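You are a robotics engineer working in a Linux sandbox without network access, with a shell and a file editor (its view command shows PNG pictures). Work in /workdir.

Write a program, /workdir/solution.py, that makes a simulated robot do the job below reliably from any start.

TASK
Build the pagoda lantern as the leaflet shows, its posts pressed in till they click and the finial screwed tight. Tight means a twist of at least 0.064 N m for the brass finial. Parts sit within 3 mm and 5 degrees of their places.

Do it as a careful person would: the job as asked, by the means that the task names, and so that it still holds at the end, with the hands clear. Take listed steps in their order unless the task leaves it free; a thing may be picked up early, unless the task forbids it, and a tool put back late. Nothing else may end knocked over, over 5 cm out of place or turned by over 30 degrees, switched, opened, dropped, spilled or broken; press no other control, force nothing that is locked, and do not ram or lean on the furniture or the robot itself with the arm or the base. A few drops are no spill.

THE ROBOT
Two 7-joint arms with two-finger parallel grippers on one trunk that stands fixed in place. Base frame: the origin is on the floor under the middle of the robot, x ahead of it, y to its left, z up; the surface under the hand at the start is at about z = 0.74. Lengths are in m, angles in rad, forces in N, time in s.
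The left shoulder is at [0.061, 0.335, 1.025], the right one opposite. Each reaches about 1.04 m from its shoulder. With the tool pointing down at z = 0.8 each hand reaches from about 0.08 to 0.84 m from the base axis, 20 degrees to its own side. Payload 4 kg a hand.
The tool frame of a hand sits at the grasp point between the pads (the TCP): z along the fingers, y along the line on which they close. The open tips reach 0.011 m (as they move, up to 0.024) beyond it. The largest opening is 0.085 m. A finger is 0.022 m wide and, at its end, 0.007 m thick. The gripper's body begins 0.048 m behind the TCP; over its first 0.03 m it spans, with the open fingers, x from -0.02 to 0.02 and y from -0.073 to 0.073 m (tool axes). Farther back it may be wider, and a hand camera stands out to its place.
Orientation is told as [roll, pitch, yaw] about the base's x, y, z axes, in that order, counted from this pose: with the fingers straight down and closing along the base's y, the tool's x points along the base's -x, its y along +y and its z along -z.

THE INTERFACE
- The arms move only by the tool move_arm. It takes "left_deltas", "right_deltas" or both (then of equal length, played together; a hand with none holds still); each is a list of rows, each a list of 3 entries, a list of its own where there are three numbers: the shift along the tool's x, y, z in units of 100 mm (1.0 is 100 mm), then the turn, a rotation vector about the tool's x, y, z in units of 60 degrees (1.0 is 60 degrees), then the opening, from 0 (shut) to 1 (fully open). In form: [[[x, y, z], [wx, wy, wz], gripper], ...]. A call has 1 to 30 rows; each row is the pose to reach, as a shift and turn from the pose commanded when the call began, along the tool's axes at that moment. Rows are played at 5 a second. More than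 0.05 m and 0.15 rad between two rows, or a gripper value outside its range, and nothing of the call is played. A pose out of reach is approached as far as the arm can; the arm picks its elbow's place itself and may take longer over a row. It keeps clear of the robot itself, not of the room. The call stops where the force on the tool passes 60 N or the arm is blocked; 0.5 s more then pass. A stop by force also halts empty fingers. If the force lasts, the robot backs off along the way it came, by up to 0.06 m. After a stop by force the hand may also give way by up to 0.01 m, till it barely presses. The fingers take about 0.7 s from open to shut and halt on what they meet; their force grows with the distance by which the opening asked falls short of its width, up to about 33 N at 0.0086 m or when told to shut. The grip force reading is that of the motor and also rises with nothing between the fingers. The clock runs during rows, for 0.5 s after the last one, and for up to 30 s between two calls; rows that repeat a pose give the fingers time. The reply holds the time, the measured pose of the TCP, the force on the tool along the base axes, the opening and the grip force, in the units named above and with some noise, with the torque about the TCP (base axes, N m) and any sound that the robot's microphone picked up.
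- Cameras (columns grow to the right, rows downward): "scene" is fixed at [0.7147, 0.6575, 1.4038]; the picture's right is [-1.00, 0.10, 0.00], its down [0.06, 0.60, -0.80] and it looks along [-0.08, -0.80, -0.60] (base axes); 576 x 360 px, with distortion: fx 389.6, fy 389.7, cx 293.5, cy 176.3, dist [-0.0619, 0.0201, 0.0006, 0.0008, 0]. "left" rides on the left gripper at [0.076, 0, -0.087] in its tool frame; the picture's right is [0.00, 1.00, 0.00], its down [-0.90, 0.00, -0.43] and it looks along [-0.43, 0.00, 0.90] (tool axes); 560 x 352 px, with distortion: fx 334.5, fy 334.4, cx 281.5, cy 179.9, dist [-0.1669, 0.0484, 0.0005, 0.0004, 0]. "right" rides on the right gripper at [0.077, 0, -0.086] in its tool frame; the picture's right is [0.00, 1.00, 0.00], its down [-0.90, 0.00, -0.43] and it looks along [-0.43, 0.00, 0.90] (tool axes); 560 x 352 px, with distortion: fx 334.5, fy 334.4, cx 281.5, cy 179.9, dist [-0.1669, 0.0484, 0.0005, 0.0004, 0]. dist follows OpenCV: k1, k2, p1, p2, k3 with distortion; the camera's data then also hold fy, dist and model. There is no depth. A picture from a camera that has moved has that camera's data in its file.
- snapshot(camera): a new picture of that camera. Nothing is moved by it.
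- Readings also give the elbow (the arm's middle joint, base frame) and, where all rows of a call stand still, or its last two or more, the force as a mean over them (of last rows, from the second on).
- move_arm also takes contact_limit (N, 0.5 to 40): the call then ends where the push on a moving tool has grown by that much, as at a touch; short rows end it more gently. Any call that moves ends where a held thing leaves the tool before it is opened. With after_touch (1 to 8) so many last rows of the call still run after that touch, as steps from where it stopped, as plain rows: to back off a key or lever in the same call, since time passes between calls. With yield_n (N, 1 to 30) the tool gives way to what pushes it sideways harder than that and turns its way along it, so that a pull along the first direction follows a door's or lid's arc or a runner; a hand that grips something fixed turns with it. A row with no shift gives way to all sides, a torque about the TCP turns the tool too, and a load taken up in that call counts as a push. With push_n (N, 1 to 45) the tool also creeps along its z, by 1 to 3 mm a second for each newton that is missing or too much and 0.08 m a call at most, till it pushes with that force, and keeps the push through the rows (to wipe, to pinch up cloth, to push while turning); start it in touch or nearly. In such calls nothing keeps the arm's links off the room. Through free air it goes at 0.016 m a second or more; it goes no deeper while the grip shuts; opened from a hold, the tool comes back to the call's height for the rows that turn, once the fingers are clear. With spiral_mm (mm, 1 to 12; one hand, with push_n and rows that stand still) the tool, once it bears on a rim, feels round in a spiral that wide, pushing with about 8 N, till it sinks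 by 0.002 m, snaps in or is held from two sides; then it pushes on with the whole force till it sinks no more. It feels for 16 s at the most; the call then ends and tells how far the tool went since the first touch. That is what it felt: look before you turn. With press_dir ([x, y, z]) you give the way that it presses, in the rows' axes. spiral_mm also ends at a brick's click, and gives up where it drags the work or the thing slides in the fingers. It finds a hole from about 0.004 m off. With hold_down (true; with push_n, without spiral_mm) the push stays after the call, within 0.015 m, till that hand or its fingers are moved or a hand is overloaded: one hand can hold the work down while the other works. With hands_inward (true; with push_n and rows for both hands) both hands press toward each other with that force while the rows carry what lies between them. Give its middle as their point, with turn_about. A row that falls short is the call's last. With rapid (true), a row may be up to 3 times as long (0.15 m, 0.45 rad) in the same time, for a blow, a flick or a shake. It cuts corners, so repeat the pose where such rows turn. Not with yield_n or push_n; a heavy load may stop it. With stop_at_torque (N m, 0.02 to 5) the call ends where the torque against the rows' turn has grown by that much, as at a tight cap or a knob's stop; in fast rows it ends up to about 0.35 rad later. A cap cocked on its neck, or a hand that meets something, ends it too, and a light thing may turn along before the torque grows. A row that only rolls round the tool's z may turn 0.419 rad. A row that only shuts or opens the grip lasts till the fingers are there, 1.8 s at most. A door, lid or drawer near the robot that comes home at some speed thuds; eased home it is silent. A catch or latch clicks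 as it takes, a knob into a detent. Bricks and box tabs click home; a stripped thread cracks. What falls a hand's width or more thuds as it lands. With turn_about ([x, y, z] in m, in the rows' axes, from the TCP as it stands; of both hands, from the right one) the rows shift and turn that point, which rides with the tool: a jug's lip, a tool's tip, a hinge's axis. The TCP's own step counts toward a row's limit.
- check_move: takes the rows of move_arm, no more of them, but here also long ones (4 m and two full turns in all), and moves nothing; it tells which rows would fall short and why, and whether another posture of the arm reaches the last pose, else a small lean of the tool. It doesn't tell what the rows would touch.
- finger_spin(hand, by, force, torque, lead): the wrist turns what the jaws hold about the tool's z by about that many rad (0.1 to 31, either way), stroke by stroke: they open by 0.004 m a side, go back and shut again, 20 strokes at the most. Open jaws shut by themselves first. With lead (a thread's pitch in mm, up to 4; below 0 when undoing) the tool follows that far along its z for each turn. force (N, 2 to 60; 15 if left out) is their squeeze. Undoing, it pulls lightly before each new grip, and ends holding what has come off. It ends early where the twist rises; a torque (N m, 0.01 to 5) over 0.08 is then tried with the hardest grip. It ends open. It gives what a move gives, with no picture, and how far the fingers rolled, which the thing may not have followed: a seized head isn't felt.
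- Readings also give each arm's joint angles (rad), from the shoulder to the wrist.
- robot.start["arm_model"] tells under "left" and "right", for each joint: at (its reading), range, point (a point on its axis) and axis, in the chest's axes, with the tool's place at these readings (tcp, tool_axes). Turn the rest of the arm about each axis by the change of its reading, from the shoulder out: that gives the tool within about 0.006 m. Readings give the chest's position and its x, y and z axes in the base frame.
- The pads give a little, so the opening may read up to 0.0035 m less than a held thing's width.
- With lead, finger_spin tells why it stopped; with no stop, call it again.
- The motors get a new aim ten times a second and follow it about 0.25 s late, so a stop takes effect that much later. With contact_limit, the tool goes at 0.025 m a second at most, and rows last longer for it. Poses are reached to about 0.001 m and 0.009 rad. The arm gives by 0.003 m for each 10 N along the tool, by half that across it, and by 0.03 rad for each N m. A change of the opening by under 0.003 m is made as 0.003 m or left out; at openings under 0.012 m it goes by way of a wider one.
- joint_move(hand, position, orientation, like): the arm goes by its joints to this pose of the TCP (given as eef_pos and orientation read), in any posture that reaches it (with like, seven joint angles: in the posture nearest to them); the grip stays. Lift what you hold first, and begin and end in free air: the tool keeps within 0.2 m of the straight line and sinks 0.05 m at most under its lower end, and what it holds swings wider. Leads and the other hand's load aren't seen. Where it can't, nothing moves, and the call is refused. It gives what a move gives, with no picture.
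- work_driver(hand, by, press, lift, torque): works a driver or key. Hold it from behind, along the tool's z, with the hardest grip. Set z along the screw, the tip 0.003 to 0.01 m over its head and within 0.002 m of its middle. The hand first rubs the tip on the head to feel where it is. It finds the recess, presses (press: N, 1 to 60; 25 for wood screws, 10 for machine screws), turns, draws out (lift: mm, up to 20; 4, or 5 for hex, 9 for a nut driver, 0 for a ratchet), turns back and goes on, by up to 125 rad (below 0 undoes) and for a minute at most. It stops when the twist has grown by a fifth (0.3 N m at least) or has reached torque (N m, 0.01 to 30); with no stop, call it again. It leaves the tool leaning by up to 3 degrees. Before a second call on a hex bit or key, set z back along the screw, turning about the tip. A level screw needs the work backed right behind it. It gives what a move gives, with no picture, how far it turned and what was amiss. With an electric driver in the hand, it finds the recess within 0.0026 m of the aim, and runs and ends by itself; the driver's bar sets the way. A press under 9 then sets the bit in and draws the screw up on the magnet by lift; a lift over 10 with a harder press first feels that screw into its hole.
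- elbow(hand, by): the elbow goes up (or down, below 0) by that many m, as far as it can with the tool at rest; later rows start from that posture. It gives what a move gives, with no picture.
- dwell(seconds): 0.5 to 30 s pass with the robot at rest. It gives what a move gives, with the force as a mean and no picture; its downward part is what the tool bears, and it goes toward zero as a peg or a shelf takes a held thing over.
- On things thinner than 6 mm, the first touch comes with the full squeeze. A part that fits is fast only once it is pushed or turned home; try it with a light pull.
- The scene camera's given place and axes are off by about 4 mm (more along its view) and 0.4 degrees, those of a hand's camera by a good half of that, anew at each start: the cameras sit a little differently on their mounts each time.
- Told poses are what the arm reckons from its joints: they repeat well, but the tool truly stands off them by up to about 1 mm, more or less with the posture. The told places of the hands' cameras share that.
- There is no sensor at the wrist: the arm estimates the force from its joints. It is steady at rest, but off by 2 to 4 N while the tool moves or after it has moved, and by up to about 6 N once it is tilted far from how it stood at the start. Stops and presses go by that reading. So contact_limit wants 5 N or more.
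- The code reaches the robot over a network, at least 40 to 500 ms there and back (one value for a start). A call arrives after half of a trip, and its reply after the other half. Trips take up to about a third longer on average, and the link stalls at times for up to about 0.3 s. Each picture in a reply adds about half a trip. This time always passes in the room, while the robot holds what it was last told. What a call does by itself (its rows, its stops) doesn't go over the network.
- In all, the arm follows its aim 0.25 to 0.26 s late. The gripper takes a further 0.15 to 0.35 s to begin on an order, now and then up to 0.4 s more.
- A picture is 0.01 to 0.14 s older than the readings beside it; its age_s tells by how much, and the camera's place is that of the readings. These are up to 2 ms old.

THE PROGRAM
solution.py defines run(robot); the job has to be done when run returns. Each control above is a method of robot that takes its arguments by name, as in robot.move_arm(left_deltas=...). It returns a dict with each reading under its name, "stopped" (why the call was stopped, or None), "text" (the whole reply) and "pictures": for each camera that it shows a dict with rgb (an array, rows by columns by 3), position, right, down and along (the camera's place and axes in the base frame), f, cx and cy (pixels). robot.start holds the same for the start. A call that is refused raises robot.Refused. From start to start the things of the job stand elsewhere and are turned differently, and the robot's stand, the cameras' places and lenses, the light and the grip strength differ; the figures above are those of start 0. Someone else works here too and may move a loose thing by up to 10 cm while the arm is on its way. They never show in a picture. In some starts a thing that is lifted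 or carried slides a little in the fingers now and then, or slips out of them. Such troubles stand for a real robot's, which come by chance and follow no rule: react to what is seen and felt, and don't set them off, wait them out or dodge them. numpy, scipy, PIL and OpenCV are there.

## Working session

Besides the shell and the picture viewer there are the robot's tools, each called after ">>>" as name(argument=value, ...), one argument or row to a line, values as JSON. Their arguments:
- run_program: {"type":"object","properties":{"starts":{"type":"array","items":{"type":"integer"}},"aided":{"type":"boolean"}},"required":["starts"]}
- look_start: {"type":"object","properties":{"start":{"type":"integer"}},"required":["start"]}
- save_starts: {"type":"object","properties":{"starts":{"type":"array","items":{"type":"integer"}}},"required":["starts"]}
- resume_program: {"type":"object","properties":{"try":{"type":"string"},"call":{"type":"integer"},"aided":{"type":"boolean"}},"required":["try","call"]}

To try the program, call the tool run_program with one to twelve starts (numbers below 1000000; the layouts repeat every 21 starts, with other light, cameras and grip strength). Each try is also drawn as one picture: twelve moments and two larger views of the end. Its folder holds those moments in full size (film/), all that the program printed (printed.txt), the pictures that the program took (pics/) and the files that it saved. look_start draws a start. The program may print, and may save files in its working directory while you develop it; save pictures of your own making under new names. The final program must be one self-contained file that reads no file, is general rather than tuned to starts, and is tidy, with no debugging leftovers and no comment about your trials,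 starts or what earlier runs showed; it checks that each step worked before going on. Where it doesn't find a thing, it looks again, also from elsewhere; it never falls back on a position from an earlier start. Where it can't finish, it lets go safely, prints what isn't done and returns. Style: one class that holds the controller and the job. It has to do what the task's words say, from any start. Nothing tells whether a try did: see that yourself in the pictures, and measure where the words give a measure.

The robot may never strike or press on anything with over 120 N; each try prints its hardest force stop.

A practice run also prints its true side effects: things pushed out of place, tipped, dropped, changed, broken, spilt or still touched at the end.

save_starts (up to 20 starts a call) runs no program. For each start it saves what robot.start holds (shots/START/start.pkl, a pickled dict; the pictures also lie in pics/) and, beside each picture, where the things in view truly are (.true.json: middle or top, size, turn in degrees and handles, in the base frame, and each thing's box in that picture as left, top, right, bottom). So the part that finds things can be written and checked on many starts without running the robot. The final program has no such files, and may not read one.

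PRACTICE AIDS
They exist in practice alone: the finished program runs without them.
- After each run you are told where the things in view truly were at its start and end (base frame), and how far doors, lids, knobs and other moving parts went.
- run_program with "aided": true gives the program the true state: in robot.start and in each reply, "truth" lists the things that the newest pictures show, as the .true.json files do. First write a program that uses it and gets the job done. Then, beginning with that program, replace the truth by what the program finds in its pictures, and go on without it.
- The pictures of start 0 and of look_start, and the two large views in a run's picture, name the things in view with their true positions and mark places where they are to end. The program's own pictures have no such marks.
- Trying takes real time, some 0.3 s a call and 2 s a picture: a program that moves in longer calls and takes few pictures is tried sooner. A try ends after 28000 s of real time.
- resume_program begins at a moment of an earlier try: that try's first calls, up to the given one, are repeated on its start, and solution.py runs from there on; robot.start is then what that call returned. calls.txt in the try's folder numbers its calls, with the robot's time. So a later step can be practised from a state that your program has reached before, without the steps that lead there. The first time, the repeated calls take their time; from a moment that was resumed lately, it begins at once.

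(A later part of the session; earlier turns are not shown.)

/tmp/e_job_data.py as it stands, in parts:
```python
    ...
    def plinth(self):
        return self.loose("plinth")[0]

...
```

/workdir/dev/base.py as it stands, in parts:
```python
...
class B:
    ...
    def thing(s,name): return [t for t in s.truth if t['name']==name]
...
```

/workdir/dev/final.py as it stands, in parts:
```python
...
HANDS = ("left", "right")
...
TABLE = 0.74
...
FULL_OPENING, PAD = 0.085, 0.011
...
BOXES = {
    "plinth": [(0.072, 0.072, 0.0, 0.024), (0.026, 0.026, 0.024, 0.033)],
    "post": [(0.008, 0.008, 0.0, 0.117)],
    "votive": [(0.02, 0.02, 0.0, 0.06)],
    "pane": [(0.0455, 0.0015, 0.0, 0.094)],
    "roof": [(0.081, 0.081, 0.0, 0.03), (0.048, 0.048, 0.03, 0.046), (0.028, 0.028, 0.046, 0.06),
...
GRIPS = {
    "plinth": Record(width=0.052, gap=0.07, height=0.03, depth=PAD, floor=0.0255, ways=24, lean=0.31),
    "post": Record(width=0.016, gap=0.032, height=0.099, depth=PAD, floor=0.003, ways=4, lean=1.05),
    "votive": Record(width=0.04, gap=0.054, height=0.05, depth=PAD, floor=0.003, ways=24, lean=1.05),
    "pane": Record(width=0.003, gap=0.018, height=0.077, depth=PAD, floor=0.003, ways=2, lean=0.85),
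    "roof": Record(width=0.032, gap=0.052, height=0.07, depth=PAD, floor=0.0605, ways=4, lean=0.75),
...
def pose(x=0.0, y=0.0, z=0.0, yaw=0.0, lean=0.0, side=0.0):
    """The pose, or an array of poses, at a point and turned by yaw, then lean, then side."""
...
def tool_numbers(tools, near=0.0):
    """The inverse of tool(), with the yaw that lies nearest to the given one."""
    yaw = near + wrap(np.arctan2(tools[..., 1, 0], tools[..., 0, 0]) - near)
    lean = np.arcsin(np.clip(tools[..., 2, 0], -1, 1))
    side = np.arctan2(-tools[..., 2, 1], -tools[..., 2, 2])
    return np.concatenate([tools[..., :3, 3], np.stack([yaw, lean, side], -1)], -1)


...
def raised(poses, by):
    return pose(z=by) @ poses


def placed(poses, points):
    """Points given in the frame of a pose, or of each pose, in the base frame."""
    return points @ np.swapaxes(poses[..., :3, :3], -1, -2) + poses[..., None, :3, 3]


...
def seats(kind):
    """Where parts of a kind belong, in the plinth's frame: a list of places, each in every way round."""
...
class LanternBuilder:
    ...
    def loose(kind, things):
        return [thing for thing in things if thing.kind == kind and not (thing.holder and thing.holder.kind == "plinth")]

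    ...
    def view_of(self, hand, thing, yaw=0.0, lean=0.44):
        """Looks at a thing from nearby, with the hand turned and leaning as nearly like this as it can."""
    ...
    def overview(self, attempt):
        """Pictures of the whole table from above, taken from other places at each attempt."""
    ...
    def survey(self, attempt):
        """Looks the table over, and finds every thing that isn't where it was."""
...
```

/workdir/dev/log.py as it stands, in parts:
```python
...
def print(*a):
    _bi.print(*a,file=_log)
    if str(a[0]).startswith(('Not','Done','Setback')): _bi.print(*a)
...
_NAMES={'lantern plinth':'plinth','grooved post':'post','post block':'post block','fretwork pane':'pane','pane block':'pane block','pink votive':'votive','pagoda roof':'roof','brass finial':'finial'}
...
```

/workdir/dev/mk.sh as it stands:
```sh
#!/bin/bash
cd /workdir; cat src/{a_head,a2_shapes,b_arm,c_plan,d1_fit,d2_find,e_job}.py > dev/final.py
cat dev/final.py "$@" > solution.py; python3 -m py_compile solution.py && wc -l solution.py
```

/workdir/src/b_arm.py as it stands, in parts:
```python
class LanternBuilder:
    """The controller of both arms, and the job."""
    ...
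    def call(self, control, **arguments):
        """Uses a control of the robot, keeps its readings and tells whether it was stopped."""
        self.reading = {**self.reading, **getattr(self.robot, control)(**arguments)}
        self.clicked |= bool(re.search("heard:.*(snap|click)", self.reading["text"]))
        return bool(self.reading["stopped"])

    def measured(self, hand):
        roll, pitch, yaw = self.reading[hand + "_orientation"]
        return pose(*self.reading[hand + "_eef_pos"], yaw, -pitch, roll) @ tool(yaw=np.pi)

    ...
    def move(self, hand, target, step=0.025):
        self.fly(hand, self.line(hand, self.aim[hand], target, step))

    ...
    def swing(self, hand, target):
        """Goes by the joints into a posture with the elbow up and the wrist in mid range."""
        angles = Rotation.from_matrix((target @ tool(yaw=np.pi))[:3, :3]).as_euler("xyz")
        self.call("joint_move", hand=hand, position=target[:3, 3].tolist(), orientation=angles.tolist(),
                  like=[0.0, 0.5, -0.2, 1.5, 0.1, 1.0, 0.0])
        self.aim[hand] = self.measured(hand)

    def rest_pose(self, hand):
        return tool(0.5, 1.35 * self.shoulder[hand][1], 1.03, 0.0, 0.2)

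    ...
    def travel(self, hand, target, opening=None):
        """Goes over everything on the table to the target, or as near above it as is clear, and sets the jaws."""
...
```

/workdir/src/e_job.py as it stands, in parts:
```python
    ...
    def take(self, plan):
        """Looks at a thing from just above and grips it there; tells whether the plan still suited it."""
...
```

```bash
cd /workdir; for s in 3 11 12; do echo "=== $s"; grep -n -B7 -A22 "slipped" runs/020_start$s/log.txt | cut -c1-170 | grep -v "fit v.* \(roof\|plinth\|pane block\|post block\) q 0.[6-9]"; done
```

```text
=== 3
72- 378.2   fit v34 votive q 0.96 d [ 0.1  0.2 -0. ] err [-0.1 -0.2 -0. ] tilt 0
74- 384.1   fit v35 pane q 0.66 d [-0.4 -0.1  0. ] err [-1.2 -0.9  0. ] tilt 0
75- 390.5   fit v36 pane q 0.82 d [-0.6  0.6 -0. ] err [-1.5 -0.3  0.2] tilt 0
76- 390.5 take pane left True cost 1.4 [0.614, 0.142, 0.836, -0.013, 0.2, -0.0] op 0.0032 cpu 34
77- 392.8 call move_arm ['stopped in row 5 (left hand): the held thing left the tool; the commanded pose is now the measured one']
78:Setback: the pane slipped out of the fingers
83- 429.1   fit v44 finial q 0.97 d [ 1.2 -1.2 -0. ] err [ 0.2 -2.2 -0. ] tilt 0
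84- 429.1   fit v44 pane q 0.86 d [ 2.  -0.1  0. ] err [-0.2 -0.9  0. ] tilt 0
85- 429.1 map_table cpu 37
86- 444.7   fit v45 pane q 0.69 d [-5.5 -0.2  0. ] err [-5.7 -1.1  0. ] tilt 0
87- 450.8   fit v46 pane q 0.84 d [ 4.6 -0.5  0. ] err [-1.1 -0.8  0.9] tilt 0
88- 450.8 take pane left True cost 1.4 [0.611, 0.142, 0.836, -0.013, 0.2, 0.0] op 0.0032 cpu 40
90- 469.0 descend short 1.7 off [-0.   0.7]
91- 469.0 lower pane short 1.7 [0.664, 0.025, 0.855, -1.601, 0.192, 0.0]
93- 472.8   fit v48 pane q 0.98 d [ 0.1 -0.3 -0. ] err [-0.7 -1.5 -0. ] tilt 0
95- 477.8   fit v49 pane q 0.84 d [-0.5  0.1  0. ] err [-0.5 -0.9  0. ] tilt 0
96- 484.1   fit v50 pane q 0.94 d [ 0.3 -0.7 -0. ] err [-0.4 -0.7  0.3] tilt 0
97- 484.1 take pane left True cost 1.4 [0.617, 0.292, 0.836, -0.011, 0.1, -0.0] op 0.0032 cpu 41
99- 502.7 descend short 0.7 off [-0.3  0.1]
100- 502.7 lower pane short 0.7 [0.563, 0.022, 0.854, -1.608, 0.099, 0.0]
=== 11
44- 217.4 push 12 F [-1.5, 1.0, 2.5]
45- 217.4 lower post short -0.7 [0.587, -0.026, 0.864, 0.007, 0.206, 0.005]
47- 223.6   fit v26 post q 0.68 d [-0.1  0.  -0. ] err [-1.8  0.5  0.5] tilt 0
48- 228.9   fit v27 post q 0.63 d [-0.1  0.5  0. ] err [-1.7  1.   0.1] tilt 0
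49- 228.9 take post right True cost 0.1 [0.584, -0.245, 0.862, 0.023, 0.2, -0.0] op 0.0160 cpu 28
50- 230.8 call move_arm ['stopped in row 6 (right hand): the held thing left the tool; the commanded pose is now the measured one']
51:Setback: the post slipped out of the fingers
56- 262.6   fit v35 votive q 0.86 d [ 0.3 -0.2 -0. ] err [-0.1 -0.7 -0. ] tilt 0
57- 262.6   fit v35 finial q 0.94 d [ 0.4 -0.1  0. ] err [ 0.7 -0.4 -0.7] tilt 85
58- 262.6   fit v35 post q 0.84 d [ 1.  -0.3 -0. ] err [-0.8  0.1  0.5] tilt 0
59- 262.6 map_table cpu 31
60- 275.4   fit v36 post q 0.69 d [-0.9  0.2  0. ] err [-1.7  0.3  0.5] tilt 0
61- 280.4   fit v37 post q 0.58 d [-0.1  0.4 -0. ] err [-2.  0. -1.] tilt 0
62- 280.4 take post right True cost 0.1 [0.584, -0.245, 0.862, 0.024, 0.2, -0.0] op 0.0160 cpu 33
64- 289.2 descend short -0.2 off [0.2 0. ]
65- 289.2 lower post short -0.2 [0.688, -0.026, 0.865, -0.018, 0.197, 0.0]
66- 300.4 call move_arm ['heard: snap']
67- 300.4 push 15 F [-3.5, -3.0, 14.9]
68- 301.6 press post height -0.6 True
69- 315.8   fit v39 votive q 0.95 d [-0.1 -0.4 -0. ] err [-0.2 -1.1 -0. ] tilt 0
70- 321.0   fit v40 votive q 0.97 d [-0.2 -0.4 -0. ] err [-0.3 -0.6  0.2] tilt 0
71- 321.0 take votive left True cost 3.4 [0.833, 0.075, 0.801, -0.612, 0.4, -0.0] op 0.0399 cpu 33
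72- 324.8   fit v41 votive q 0.97 d [-0.1 -0.1  0.4] err [-0.4 -1.2  0.9] tilt 0
=== 12
52- 250.6 call move_arm ['heard: snap']
53- 250.6 push 15 F [0.0, -0.3, 15.2]
54- 251.9 press post height -0.3 True
55- 267.2   fit v29 votive q 0.92 d [-0.5  0.5  0. ] err [-1.3 -1.1  0. ] tilt 0
56- 273.2   fit v30 votive q 0.91 d [-1.4  0.2  0. ] err [-1.2 -0.6  0.7] tilt 0
57- 273.2 take votive left True cost 4.6 [0.782, 0.024, 0.801, -1.143, 0.4, -0.0] op 0.0394 cpu 30
58- 275.3 call move_arm ['stopped in row 5 (left hand): the held thing left the tool; the commanded pose is now the measured one']
59:Setback: the votive slipped out of the fingers
64- 310.7   fit v38 votive q 0.82 d [ 0.4 -0.7  0. ] err [-0.9 -0.8  0. ] tilt 0
65- 310.7   fit v38 finial q 0.84 d [ 0.2 -0.1 -0. ] err [-0.8 -0.9 -0.7] tilt 85
66- 310.7 map_table cpu 34
67- 326.9   fit v39 votive q 0.85 d [-0.9  0.2 -0. ] err [-1.8 -0.6 -0. ] tilt 0
68- 332.5   fit v40 votive q 0.88 d [ 0.6 -0.1  0. ] err [-1.2 -1.6  0.6] tilt 0
69- 332.5 take votive left True cost 4.1 [0.78, 0.019, 0.801, -0.021, 0.3, -0.0] op 0.0401 cpu 35
70- 335.2 call move_arm ['stopped in row 8 (left hand): the held thing left the tool; the commanded pose is now the measured one']
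71:Setback: the votive slipped out of the fingers
76- 369.0   fit v48 finial q 0.90 d [-0.6 -0.1 -0. ] err [-1.1 -0.9 -0.7] tilt 85
77- 369.0   fit v48 votive q 0.82 d [-0.6 -1.   0. ] err [-0.6 -1.   0. ] tilt 0
78- 369.0 map_table cpu 42
79- 387.7   fit v49 votive q 0.94 d [-0.8  0.   0. ] err [-1.4 -1.   0. ] tilt 0
80- 393.5   fit v50 votive q 0.74 d [-0.3 -0.6 -0. ] err [-1.1 -0.8  0.4] tilt 0
81- 393.5 take votive left True cost 1.8 [0.776, 0.076, 0.801, -0.407, 0.2, -0.0] op 0.0401 cpu 43
82- 397.7   fit v51 votive q 0.96 d [-0.7 -0.  -1. ] err [-1.6 -1.6 -0.9] tilt 1
84- 402.1 descend short -0.4 off [ 0.4 -0.3]
85- 402.1 lower votive short -0.4 [0.648, 0.012, 0.826, 0.039, 0.201, -0.002]
87- 405.6   fit v52 votive q 0.99 d [ 0.4 -0.7 -0. ] err [-1.4 -1.5 -0. ] tilt 0
89- 411.2   fit v53 pane q 0.96 d [ 0. -0.  0.] err [-1.9 -1.5 -0. ] tilt 0
90- 416.9   fit v54 pane q 0.88 d [-0.1 -0.5 -0. ] err [-1.8 -1.6  0.1] tilt 0
91- 416.9 take pane left True cost 1.8 [0.621, 0.156, 0.836, -0.129, 0.3, 0.0] op 0.0031 cpu 45
93- 430.5 descend short -0.3 off [ 0.1 -0.1]
```

```bash
cd /workdir; cut -c1-170 runs/020_start8/log.txt | awk '$1>85 || /Setback/' | head -110
```

```text
  86.4   fit v16 plinth q 0.97 d [-0.6 -1.   0. ] err [-0.2 -0.3  0.5] tilt 0
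  86.4 calibrate left [-1.1  2.6 -6.6] [-4.3  0.8 -0.9] right [-0.   1.2 -0.9] [-0.1  6.2  1.3]
  86.4   fit v8 plinth q 0.92 d [0.3 0.3 0. ] err [0.1 0.  0.5] tilt 0
  86.4   fit v8 roof q 0.89 d [-4.4  0.6  0. ] err [-0.4  0.6  0.5] tilt 0
  86.4   fit v8 post block q 0.90 d [ 1.8 -0.8 -0. ] err [-0.2  0.2 -0. ] tilt 0
  86.4   fit v8 pane block q 0.87 d [ 1.2 -1.6 -0. ] err [ 0.2  1.4 -0. ] tilt 0
  86.4   fit v8 votive q 0.83 d [ 1.8 -0.1  0. ] err [0.8 0.9 0. ] tilt 0
  86.4   fit v8 finial q 0.41 d [-6.5 -2.3 -0. ] err [-0.9 -4.5 -0.7] tilt 85
  86.4   fit v8 finial q 0.92 d [-2.8 -4.3  0. ] err [ 0.1  0.5 -0.7] tilt 85
  86.4 map_table cpu 23
 113.0   fit v17 plinth q 0.84 d [-0.4 -0.4  0. ] err [-0.3 -0.4  0.5] tilt 0
 119.7   fit v18 plinth q 0.84 d [-0.1  0.  -0. ] err [-0.7 -0.3  0.8] tilt 0
 119.7 take plinth right True cost 0.0 [0.708, -0.025, 0.788, 0.7, 0.2, -0.0] op 0.0500 cpu 26
 127.2   fit v19 plinth q 0.87 d [ 1.   0.3 -0. ] err [0.1 0.3 0.5] tilt 0
 127.2 bring_plinth_into_reach [ 0.711 -0.023  0.74 ] 1.25 cpu 28
 146.8   fit v20 finial q 0.94 d [ 0.9  0.9 -0. ] err [ 0.9  1.4 -0.7] tilt 85
 152.6   fit v21 finial q 0.74 d [ 0.8 -0.4 -0. ] err [ 0.   1.1 -0.6] tilt 85
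 152.6 take finial left True cost 9.6 [0.594, -0.17, 0.766, -1.716, 0.87, -0.0] op 0.0267 cpu 30
 163.0 descend short 1.4 off [ 0.7 -0.1]
 163.0 lower finial short 1.4 [0.546, 0.03, 0.771, -1.58, -0.601, -0.016]
 166.3 put_aside finial -> True [0.546 0.042 0.74 ] up 1.00
 176.0   fit v22 post block q 0.88 d [0.4 0.8 0. ] err [ 0.2  1.  -0. ] tilt 0
 176.0   fit v22 post q 0.84 d [-0.1  0.   0. ] err [-0.2  1.3  0.5] tilt 0
 182.1   fit v23 post q 0.69 d [0.1 0.9 0. ] err [-0.2  1.2  0.3] tilt 0
 182.1 take post left True cost 1.1 [0.567, -0.25, 0.861, -0.115, 0.4, -0.0] op 0.0159 cpu 34
 185.1 call move_arm ['stopped in row 11 (left hand): the held thing left the tool; the commanded pose is now the measured one']
Setback: the post slipped out of the fingers
 220.6   fit v31 plinth q 0.89 d [ 0.4  0.3 -0. ] err [0.6 0.7 0.5] tilt 0
 220.6   fit v31 roof q 0.91 d [0.1 0.  0. ] err [-0.4  0.6  0.5] tilt 0
 220.6   fit v31 post block q 0.90 d [-0.5 -0.6  0. ] err [-0.2  0.4 -0. ] tilt 0
 220.6   fit v31 pane block q 0.89 d [ 0.1 -0.1  0. ] err [ 0.3  1.3 -0. ] tilt 0
 220.6   fit v31 votive q 0.86 d [0.  0.1 0. ] err [0.9 1.  0. ] tilt 0
 220.6   fit v31 finial q 0.99 d [ 0.   0.1 -0. ] err [ 0.   0.1 -0. ] tilt 0
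 220.6   fit v31 post q 0.47 d [ 1.3 -2.5  0. ] err [ -0.3   0.4 -13.1] tilt 74
 220.6   fit v31 post q 0.44 d [-3.3  1.6  0. ] err [  0.1   2.7 -13.1] tilt 74
 220.6   fit v31 post q 0.31 d [22.2 -3.7  0. ] err [ 19.2 120.3  37.5] tilt 74
 220.6   fit v31 post q 0.76 d [-1.2 -3.5  0. ] err [ 65.3  30.  -60.1] tilt 0
 220.6 map_table cpu 42
 220.6 bring_plinth_into_reach [ 0.712 -0.022  0.74 ] 1.25 cpu 54
 249.8   fit v32 post block q 0.97 d [-0.5 -0.6  0. ] err [-0.7 -0.2 -0. ] tilt 0
 249.8   fit v32 post q 0.98 d [-0.1 -0.1  0. ] err [-0.5  0.   0.5] tilt 0
 255.9   fit v33 post q 0.79 d [-0.5 -0.6 -0. ] err [-0.9 -0.9  0.2] tilt 0
 255.9 take post right True cost 2.4 [0.63, -0.265, 0.861, 1.455, 0.5, -0.0] op 0.0159 cpu 58
 257.8 call move_arm ['stopped in row 5 (right hand): the held thing left the tool; the commanded pose is now the measured one']
Setback: the post slipped out of the fingers
 292.0   fit v41 plinth q 0.89 d [-0.1  0.  -0. ] err [0.4 0.7 0.5] tilt 0
 292.0   fit v41 roof q 0.89 d [-0.  -0.1  0. ] err [-0.4  0.6  0.5] tilt 0
 292.0   fit v41 post block q 0.92 d [0.1 0.4 0. ] err [-0.6  0.2 -0. ] tilt 0
 292.0   fit v41 pane block q 0.85 d [-0.3 -0.3  0. ] err [-0.   0.9 -0. ] tilt 0
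 292.0   fit v41 votive q 0.88 d [-0.2 -0.1  0. ] err [0.7 0.9 0. ] tilt 0
 292.0   fit v41 finial q 0.98 d [-0.1  0.1  0. ] err [-0.1  0.2 -0. ] tilt 0
 292.0   fit v41 post q 0.88 d [-0.2  0.7 -0. ] err [ 0.3 -0.3 -0.5] tilt 0
 292.0   fit v41 post q 0.95 d [-0.1 -5.4  0. ] err [ 66.   23.6 -61.1] tilt 0
 292.0 map_table cpu 62
 292.0 bring_plinth_into_reach [ 0.711 -0.022  0.74 ] 1.25 cpu 73
 319.9   fit v42 post q 0.94 d [-0.8 -0.4  0. ] err [-0.5 -0.7 -0.5] tilt 0
 325.7   fit v43 post q 0.62 d [-0.7 -1.  -0. ] err [-0.8 -0.1 -1.1] tilt 0
 325.7 take post right True cost 2.4 [0.629, -0.265, 0.861, 1.473, 0.5, -0.0] op 0.0159 cpu 77
 330.7   fit v44 plinth q 0.88 d [-0.  -0.4 -0. ] err [0.4 0.2 0.5] tilt 0
 335.0 descend short 18.0 off [-0.6 -0.1]
 345.0 call move_arm ['the right tool went since the first touch: [-0.004, 0.0002, -0.0117]', 'stopped in row 3 (right hand): it sank and bears again, or is held from two
 345.0 push 12 F [0.5, 2.0, 0.1]
 345.0 lower post short 6.9 [0.764, 0.01, 0.87, -0.313, 0.525, 0.016]
 348.9 descend short 6.5 off [ 0.7 -0.5]
 348.9 lower post short 6.5 [0.753, 0.002, 0.881, -0.288, 0.509, 0.002]
 350.6   fit v45 plinth q 0.86 d [-0. -0. -0.] err [0.3 0.2 0.5] tilt 0
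 355.1 descend short 10.8 off [ 0.7 -0. ]
 363.5 call move_arm ['the right tool went since the first touch: [-0.0044, -0.0006, -0.0114]', 'stopped in row 3 (right hand): it sank and bears again, or is held from t
 363.5 push 12 F [0.6, 1.6, 1.7]
 363.5 lower post short -0.5 [0.765, 0.01, 0.87, -0.309, 0.515, 0.023]
 387.9 push 15 F [0.6, -1.2, 13.9]
 389.8 call move_arm ['heard: snap']
 389.8 push 25 F [-7.2, 1.2, 24.6]
 391.2 press post height 0.6 True
 401.3   fit v46 post block q 0.92 d [-0.8  0.1  0. ] err [-0.3  0.4 -0. ] tilt 0
 401.3   fit v46 post q 0.97 d [ 0.1 -0.   0. ] err [0.4 0.3 0.5] tilt 0
 407.2   fit v47 post q 0.98 d [-0.3 -0.1  0. ] err [0.6 0.5 0.2] tilt 0
 407.2 take post right True cost 0.5 [0.621, -0.317, 0.862, -0.105, 0.2, -0.0] op 0.0159 cpu 78
 412.2   fit v48 plinth q 0.86 d [ 0.2  0.2 -0. ] err [-0.4  0.4  0.5] tilt 0
 419.7 descend short 0.5 off [0.3 0.4]
 419.7 lower post short 0.5 [0.68, 0.039, 0.865, 1.245, 0.192, 0.002]
 440.2 push 15 F [0.3, -0.6, 14.7]
 442.2 call move_arm ['heard: snap']
 442.2 push 25 F [-5.4, 2.2, 24.9]
 443.5 press post height 0.2 True
 452.8   fit v49 post block q 0.98 d [0.  0.2 0. ] err [-0.3  0.6 -0. ] tilt 0
 452.8   fit v49 post q 0.91 d [ 0.1 -0.   0. ] err [-0.3 -0.   0.5] tilt 0
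 459.1   fit v50 post q 0.76 d [-0.3  0.1 -0. ] err [-0.3  0.4 -0.3] tilt 0
 459.1 take post right True cost 0.6 [0.561, -0.311, 0.862, -0.106, 0.2, -0.0] op 0.0159 cpu 79
 463.7   fit v51 plinth q 0.77 d [ 0.3  0.1 -0. ] err [-0.1  0.5  0.5] tilt 0
 470.0 descend short 0.4 off [-0.3 -0. ]
 470.0 lower post short 0.4 [0.74, -0.085, 0.866, -0.32, 0.201, -0.002]
 482.6 push 15 F [-0.1, -0.3, 15.1]
 484.6 call move_arm ['heard: snap']
 484.6 push 25 F [-4.6, -0.9, 24.8]
 485.9 press post height 0.1 True
 485.9 put_aside post -> False [ 0.695 -0.293  0.748] up 0.00
Setback: the hands can't bring the post to its place
 520.8   fit v59 plinth q 0.87 d [ 0.2  0.2 -0. ] err [0.  0.8 0.5] tilt 0
 520.8   fit v59 roof q 0.91 d [0. 0. 0.] err [-0.4  0.6  0.5] tilt 0
 520.8   fit v59 post block q 0.96 d [-0.  -0.2  0. ] err [-0.4  0.4 -0. ] tilt 0
 520.8   fit v59 pane block q 0.84 d [0.7 0.2 0. ] err [ 0.6  1.2 -0. ] tilt 0
 520.8   fit v59 votive q 0.87 d [ 0.1 -0.   0. ] err [0.8 0.9 0. ] tilt 0
 520.8   fit v59 finial q 0.99 d [0.1 0.2 0. ] err [ 0.1  0.4 -0. ] tilt 0
 520.8   fit v59 post q 0.75 d [ 1.7 -0.6  0. ] err [  62.7 -127.   -13.1] tilt 74
 520.8 map_table cpu 83
 520.8 put_aside post -> False [ 0.696 -0.293  0.748] up 0.00
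Setback: the hands can't bring the post to its place
 559.0   fit v67 plinth q 0.85 d [ 0.1  0.1 -0. ] err [0.1 0.9 0.5] tilt 0
 559.0   fit v67 roof q 0.88 d [-0.  0.  0.] err [-0.4  0.6  0.5] tilt 0
```

View /workdir/runs/020_start8/film.png

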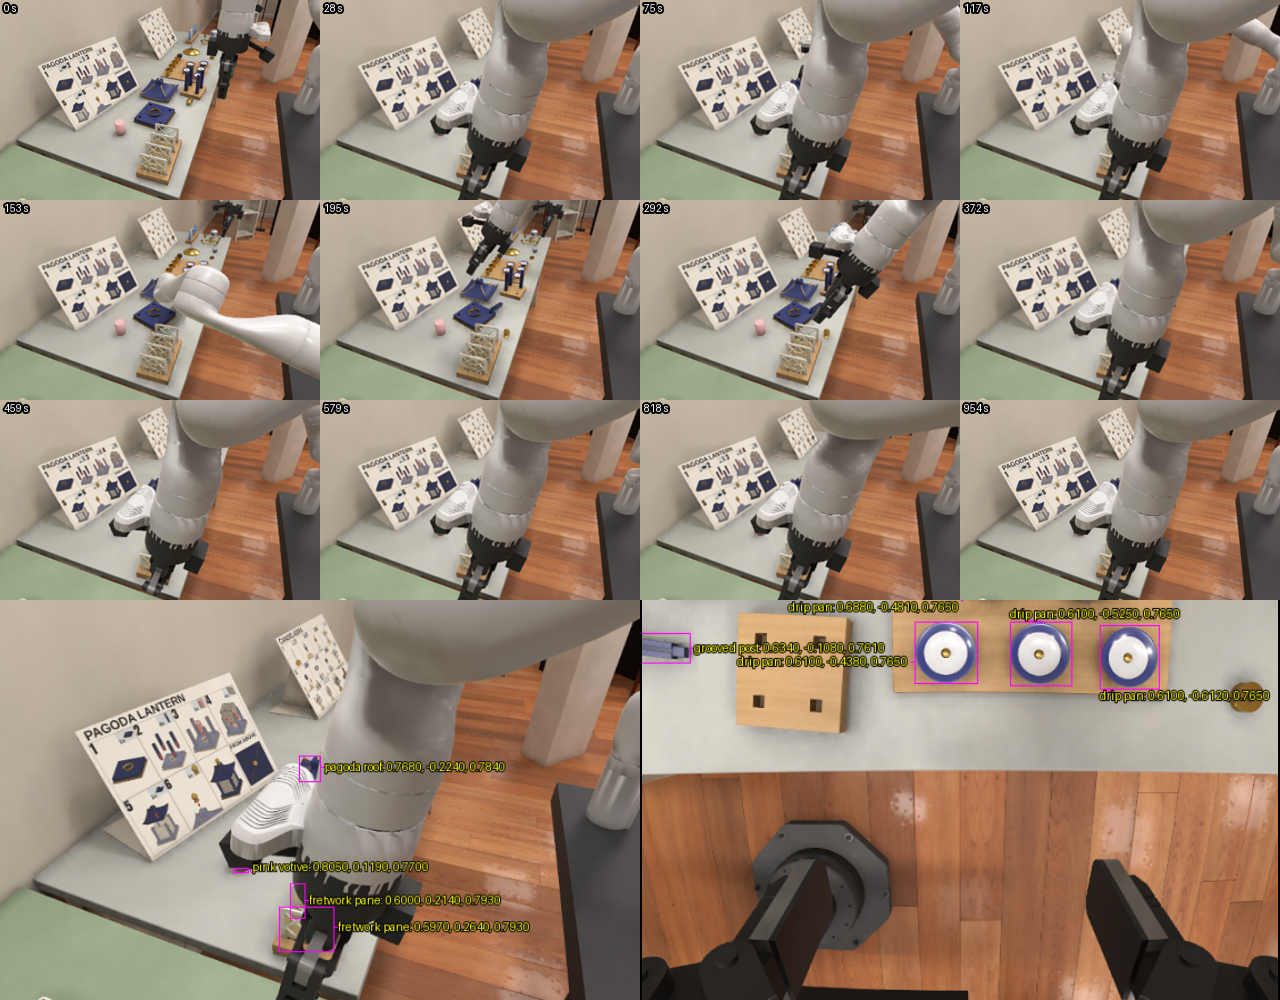

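```bash
cd /workdir
for s in 3 8 11 12; do for t in $(grep "left the tool" runs/020_start$s/log.txt | awk '{print $1}'); do echo "== $s $t"; awk -v t=$t '$2>t-4 && $2<t+3.5 {print $1,$2,"|",$10,$11,$12,$13,$14,$15,"|",$16}' runs/020_start$s/q.txt; done; done; grep -h "heard" runs/020_*/log.txt | grep -v snap | cut -c1-200; for s in 1 2 3 4 5 7 8 9 10 11 12 13; do echo "-- $s: $(grep -E '^ *[0-9.]+ (descend)' runs/020_start$s/log.txt | awk '{printf "%s ",$4}')"; done
```

```text
== 3 392.8
left 390.5 | 0.6138 0.1422 0.836 -0.0136 0.204 0.003 | 0.0032
left 390.5 | 0.6138 0.1422 0.836 -0.0136 0.204 0.003 | 0.0032
left 392.8 | 0.6163 0.1373 0.8899 -0.0806 0.205 0.004 | 0.0
left 396.2 | 0.4778 0.1204 1.0807 -0.0016 0.501 -0.002 | 0.0
== 8 185.1
left 182.1 | 0.5661 -0.2509 0.8613 -0.1166 0.401 0.002 | 0.0159
left 182.1 | 0.5661 -0.2509 0.8613 -0.1166 0.401 0.002 | 0.0159
left 185.1 | 0.6678 -0.1195 0.9058 -0.2136 0.4 -0.005 | 0.0
== 8 257.8
right 253.9 | 0.6298 -0.2657 0.8606 1.4536 0.506 0.0 | 0.0324
right 255.9 | 0.6296 -0.2654 0.8614 1.4536 0.506 0.0 | 0.0159
right 255.9 | 0.6296 -0.2654 0.8614 1.4536 0.506 0.0 | 0.0159
right 257.8 | 0.6429 -0.2395 0.8964 1.2896 0.504 0.002 | 0.0
== 11 230.8
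right 227.2 | 0.5837 -0.2446 0.8622 0.0266 0.199 -0.003 | 0.0319
right 228.9 | 0.5838 -0.2447 0.8621 0.0246 0.199 0.005 | 0.016
right 228.9 | 0.5838 -0.2447 0.8621 0.0246 0.199 0.005 | 0.016
right 230.8 | 0.6044 -0.2017 0.8972 0.0156 0.197 0.003 | 0.0
right 234.0 | 0.478 -0.12 1.08 0.0016 0.497 0.004 | 0.0
== 12 275.3
left 273.2 | 0.7816 0.0234 0.8008 -1.1446 0.398 0.002 | 0.0394
left 273.2 | 0.7816 0.0234 0.8008 -1.1446 0.398 0.002 | 0.0394
left 275.3 | 0.778 0.0654 0.8676 -0.9496 0.398 0.002 | 0.0
== 12 335.2
left 332.5 | 0.7796 0.0198 0.8017 -0.0226 0.298 -0.004 | 0.0401
left 332.5 | 0.7796 0.0198 0.8017 -0.0226 0.298 -0.004 | 0.0401
left 335.2 | 0.7713 0.116 0.8235 -0.0156 0.299 -0.002 | 0.0
-- 1: 0.4 0.6 0.7 0.4 1.1 0.1 0.6 -0.6 -0.1 0.5 0.7 1.2 1.3 
-- 2: -1.1 9.2 9.7 0.6 9.8 0.4 2.1 0.1 1.1 101.6 0.0 0.7 -0.6 -0.1 
-- 3: 1.0 9.0 0.9 0.4 0.5 0.6 1.7 0.7 0.3 102.0 0.6 1.2 0.3 
-- 4: 1.4 10.3 -0.5 0.7 -0.4 105.3 0.6 101.9 0.3 101.0 0.4 1.3 2.3 0.5 1.8 
-- 5: 0.7 0.6 0.1 0.4 0.1 0.8 0.6 104.0 0.7 -0.2 1.2 0.6 0.8 0.2 
-- 7: -0.1 0.6 -0.1 1.3 0.3 -0.2 0.1 0.6 -0.4 0.4 0.7 2.1 0.9 
-- 8: 1.4 18.0 6.5 10.8 0.5 0.4 
-- 9: 1.2 0.8 1.1 0.6 0.7 0.1 -0.2 -0.2 -0.1 0.6 -0.5 -1.7 1.4 
-- 10: 0.5 13.9 9.4 3.7 9.4 4.8 0.1 0.1 102.5 0.8 1.0 0.5 0.5 1.8 
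-- 11: 1.2 9.3 10.2 -0.2 0.4 1.1 0.4 0.7 0.6 1.6 -1.1 1.2 
-- 12: 10.1 10.0 0.4 1.8 -0.4 -0.3 103.8 0.8 0.2 -0.3 3.0 0.0 -0.1 
-- 13: -0.8 -5.8 -5.7 0.4 1.5 1.1 0.6 0.2 0.4 6.7 2.3 102.4 0.3 0.3 1.4 
```

```bash
cd /workdir; ls dev/src_old; grep -n -A28 "def take" dev/src_old/e_job.py; grep -n -A22 "def play" dev/src_old/b_arm.py; ls runs | awk -F_ '{print $1}' | uniq -c; grep -l "left the tool" runs/*/log.txt runs/*/printed.txt 2>/dev/null
```

```text
a2_shapes.py
a_head.py
b_arm.py
c_plan.py
d1_fit.py
d2_find.py
d_truth.py
e_job.py
18:    def take(self, plan):
19-        """Looks at a thing from just above and grips it there; tells whether it is in the hand."""
20-        hand, thing, rule = plan.hand, plan.thing, GRIPS[plan.thing.kind]
21-        self.opening[hand] = rule.gap
22-        self.travel(hand, thing.pose @ plan.grip, 0.045)
23-        expected = thing.pose @ plan.grip
24-        if not self.locate(thing, [self.look(hand)]):
25-            self.survey()
26-            return False
27-        target = thing.pose @ plan.grip
28-        if distance(target, expected) > 0.008 or abs(target[:3, :3] - expected[:3, :3]).max() > 0.15:
29-            return False
30-        self.move(hand, raised(target, self.aim[hand][2, 3] - target[2, 3]))
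31-        if self.feel(hand, target, 7.0, 0.005):
32-            self.move(hand, raised(self.aim[hand], 0.04), 0.02)
33-            return False
34-        error = np.linalg.inv(target) @ self.measured(hand)
35-        self.held = Record(hand=hand, thing=thing,
36-                           grip=plan.grip @ pose(error[0, 3], 0.0, error[2, 3], lean=error[2, 0]))
37-        self.jaws(hand, 0.0)
38-        if self.holding():
39-            return True
40-        self.let_go()
41-        return False
42-
43-    def let_go(self):
44-        hand, thing = self.held.hand, self.held.thing
45-        if self.holding():
46-            thing.pose = self.measured(hand) @ np.linalg.inv(self.held.grip)
43:    def play(self, hand, poses, **options):
44-        """Moves through the poses and tells whether it was stopped on the way."""
45-        for first in range(0, len(poses), 20):
46-            part = np.array(poses[first:first + 20])
47-            rows = [[(10 * step[:3, 3]).tolist(),
48-                     (Rotation.from_matrix(step[:3, :3]).as_rotvec() * 3 / np.pi).tolist(),
49-                     self.opening[hand] / FULL_OPENING] for step in np.linalg.inv(self.aim[hand]) @ part]
50-            stopped = self.call("move_arm", **{hand + "_deltas": rows}, **options)
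51-            stopped = stopped or "out of reach" in self.reading["text"]
52-            self.aim[hand] = self.measured(hand) if stopped or "push_n" in options else part[-1]
53-            if stopped:
54-                return True
55-        return False
56-
57-    def trim(self, hand, share):
58-        """In free air, takes a share of the tool's error for a slip in the reckoning of its aim."""
59-        aim = tool_numbers(self.aim[hand])
60-        self.aim[hand] = tool(*(aim + share * (tool_numbers(self.measured(hand), aim[3]) - aim)))
61-
62-    def move(self, hand, target, step=0.04):
63-        """Moves straight through free air and tells whether it was stopped."""
64-        stopped = self.play(hand, self.line(hand, self.aim[hand], target, step))
65-        self.trim(hand, 0.6)
      1 002
      1 003
      1 004
      1 005
      1 006
      1 007
      1 008
      1 009
      1 010
      1 011
      1 012
      1 013
      1 014
      2 015
      2 016
     12 017
     10 018
      2 019
     12 020
runs/018_start10/log.txt
runs/018_start3/log.txt
runs/020_start11/log.txt
runs/020_start12/log.txt
runs/020_start3/log.txt
runs/020_start8/log.txt
runs/017_start10/printed.txt
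```

```bash
cd /workdir; cat > dev/slip.py <<'E'

# ---- dev: emulated slips.  _S.drop = row of the next carry at which the jaws loosen
_S.drop=None
_play=LanternBuilder.play
def _p(s,hand,poses,**o):
    if _S.drop is None or not s.held or o or len(poses)<4 or s.held.thing.kind=='plinth': return _play(s,hand,poses,**o)
    k=min(_S.drop,len(poses)-1,24); _S.drop=None
    part=np.array(list(poses[:k+3])+[poses[min(k+2,len(poses)-1)]]*2)
    w=GRIPS[s.held.thing.kind].width+0.004
    rows=[[(10*st[:3,3]).tolist(),(Rotation.from_matrix(st[:3,:3]).as_rotvec()*3/np.pi).tolist(),(0.0 if i<k-1 else w/FULL_OPENING)] for i,st in enumerate(np.linalg.inv(s.aim[hand])@part)]
    s.call('move_arm',**{hand+'_deltas':rows}); s.aim[hand]=s.measured(hand)
    print('EMULATED drop of',s.held.thing.kind,'row',k,tool_numbers(s.aim[hand]).round(3))
    _play(s,hand,[s.aim[hand]]*4)
    return True
LanternBuilder.play=_p
def _rng(s): return np.random.default_rng(int(s.robot.start['pictures']['left']['rgb'].sum())%100000)
E
cat > dev/collect.py <<'E'

def _build(s):
    rng=_rng(s)
    for hand in HANDS: s.swing(hand,s.rest_pose(hand))
    s.survey(0)
    for kind in ('pane','post','votive','roof'):
        try:
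            real=s.things; 
            fake=deepcopy(s.things)
            if kind in('pane','roof'):
                for t,seat in zip(s.loose('post',fake),seats('post')): t.pose,t.holder=fake[0].pose@seat[0],fake[0]
            ch=[t for t in s.loose(kind,s.things) if t.pose[2,3]>0.5]; t=ch[rng.integers(len(ch))]
            goals=s.plinth.pose@np.concatenate(seats(kind))
            plan=s.plan([t],goals,s.things)
            if not plan or not s.take(plan): print('no take',kind); continue
            _S.drop=int(rng.integers(4,12))
            extra=[x for x in fake if x.kind=='post' and x.holder is fake[0]]
            s.things=real+extra
            try: s.travel(plan.hand,goals[plan.goal]@s.held.grip)
            except Setback as e: print('Setback',e)
            s.things=real
            spot=s.measured(plan.hand)[:2,3]
            t.pose=pose(0.35,-0.65,0.0)
            s.move(plan.hand,raised(s.aim[plan.hand],0.06))
            n0=_S.n+1; views=[]
            for way in ((-1.2,0.3),(0,0.7),(0,0.0),(1.2,0.3)):
                hand=min(HANDS,key=lambda h:np.linalg.norm(spot-s.shoulder[h][:2]))
                try: views.append(s.view_of(hand,Record(pose=pose(*spot,TABLE+0.08),kind=kind),*way))
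                except Setback as e: print('view',e)
            views+=s.overview(0)
            tr={(x['name'],tuple(x['centre'])):x for v in views for x in v.truth if _NAMES.get(x['name'])==kind}
            known=[placed(o.pose,np.array([[0,0,BOXES[kind][-1][3]/2]]))[0] for o in s.things if o.kind==kind and o is not t]
            tr=[x for x in tr.values() if all(np.linalg.norm(k-x['centre'])>0.008 for k in known)]
            print('DROPPED',kind,[o is t for o in s.things].index(True),n0,_S.n,spot.round(3).tolist(),[(x['centre'],x['tilt'],x['yaw']) for x in tr])
        except (Setback,s.robot.Refused) as e:
            print('Setback',e); s.things=real; s.held=None
LanternBuilder.build=_build
E
dev/mk.sh dev/log.py dev/slip.py dev/collect.py
```

```text
1375 solution.py
```

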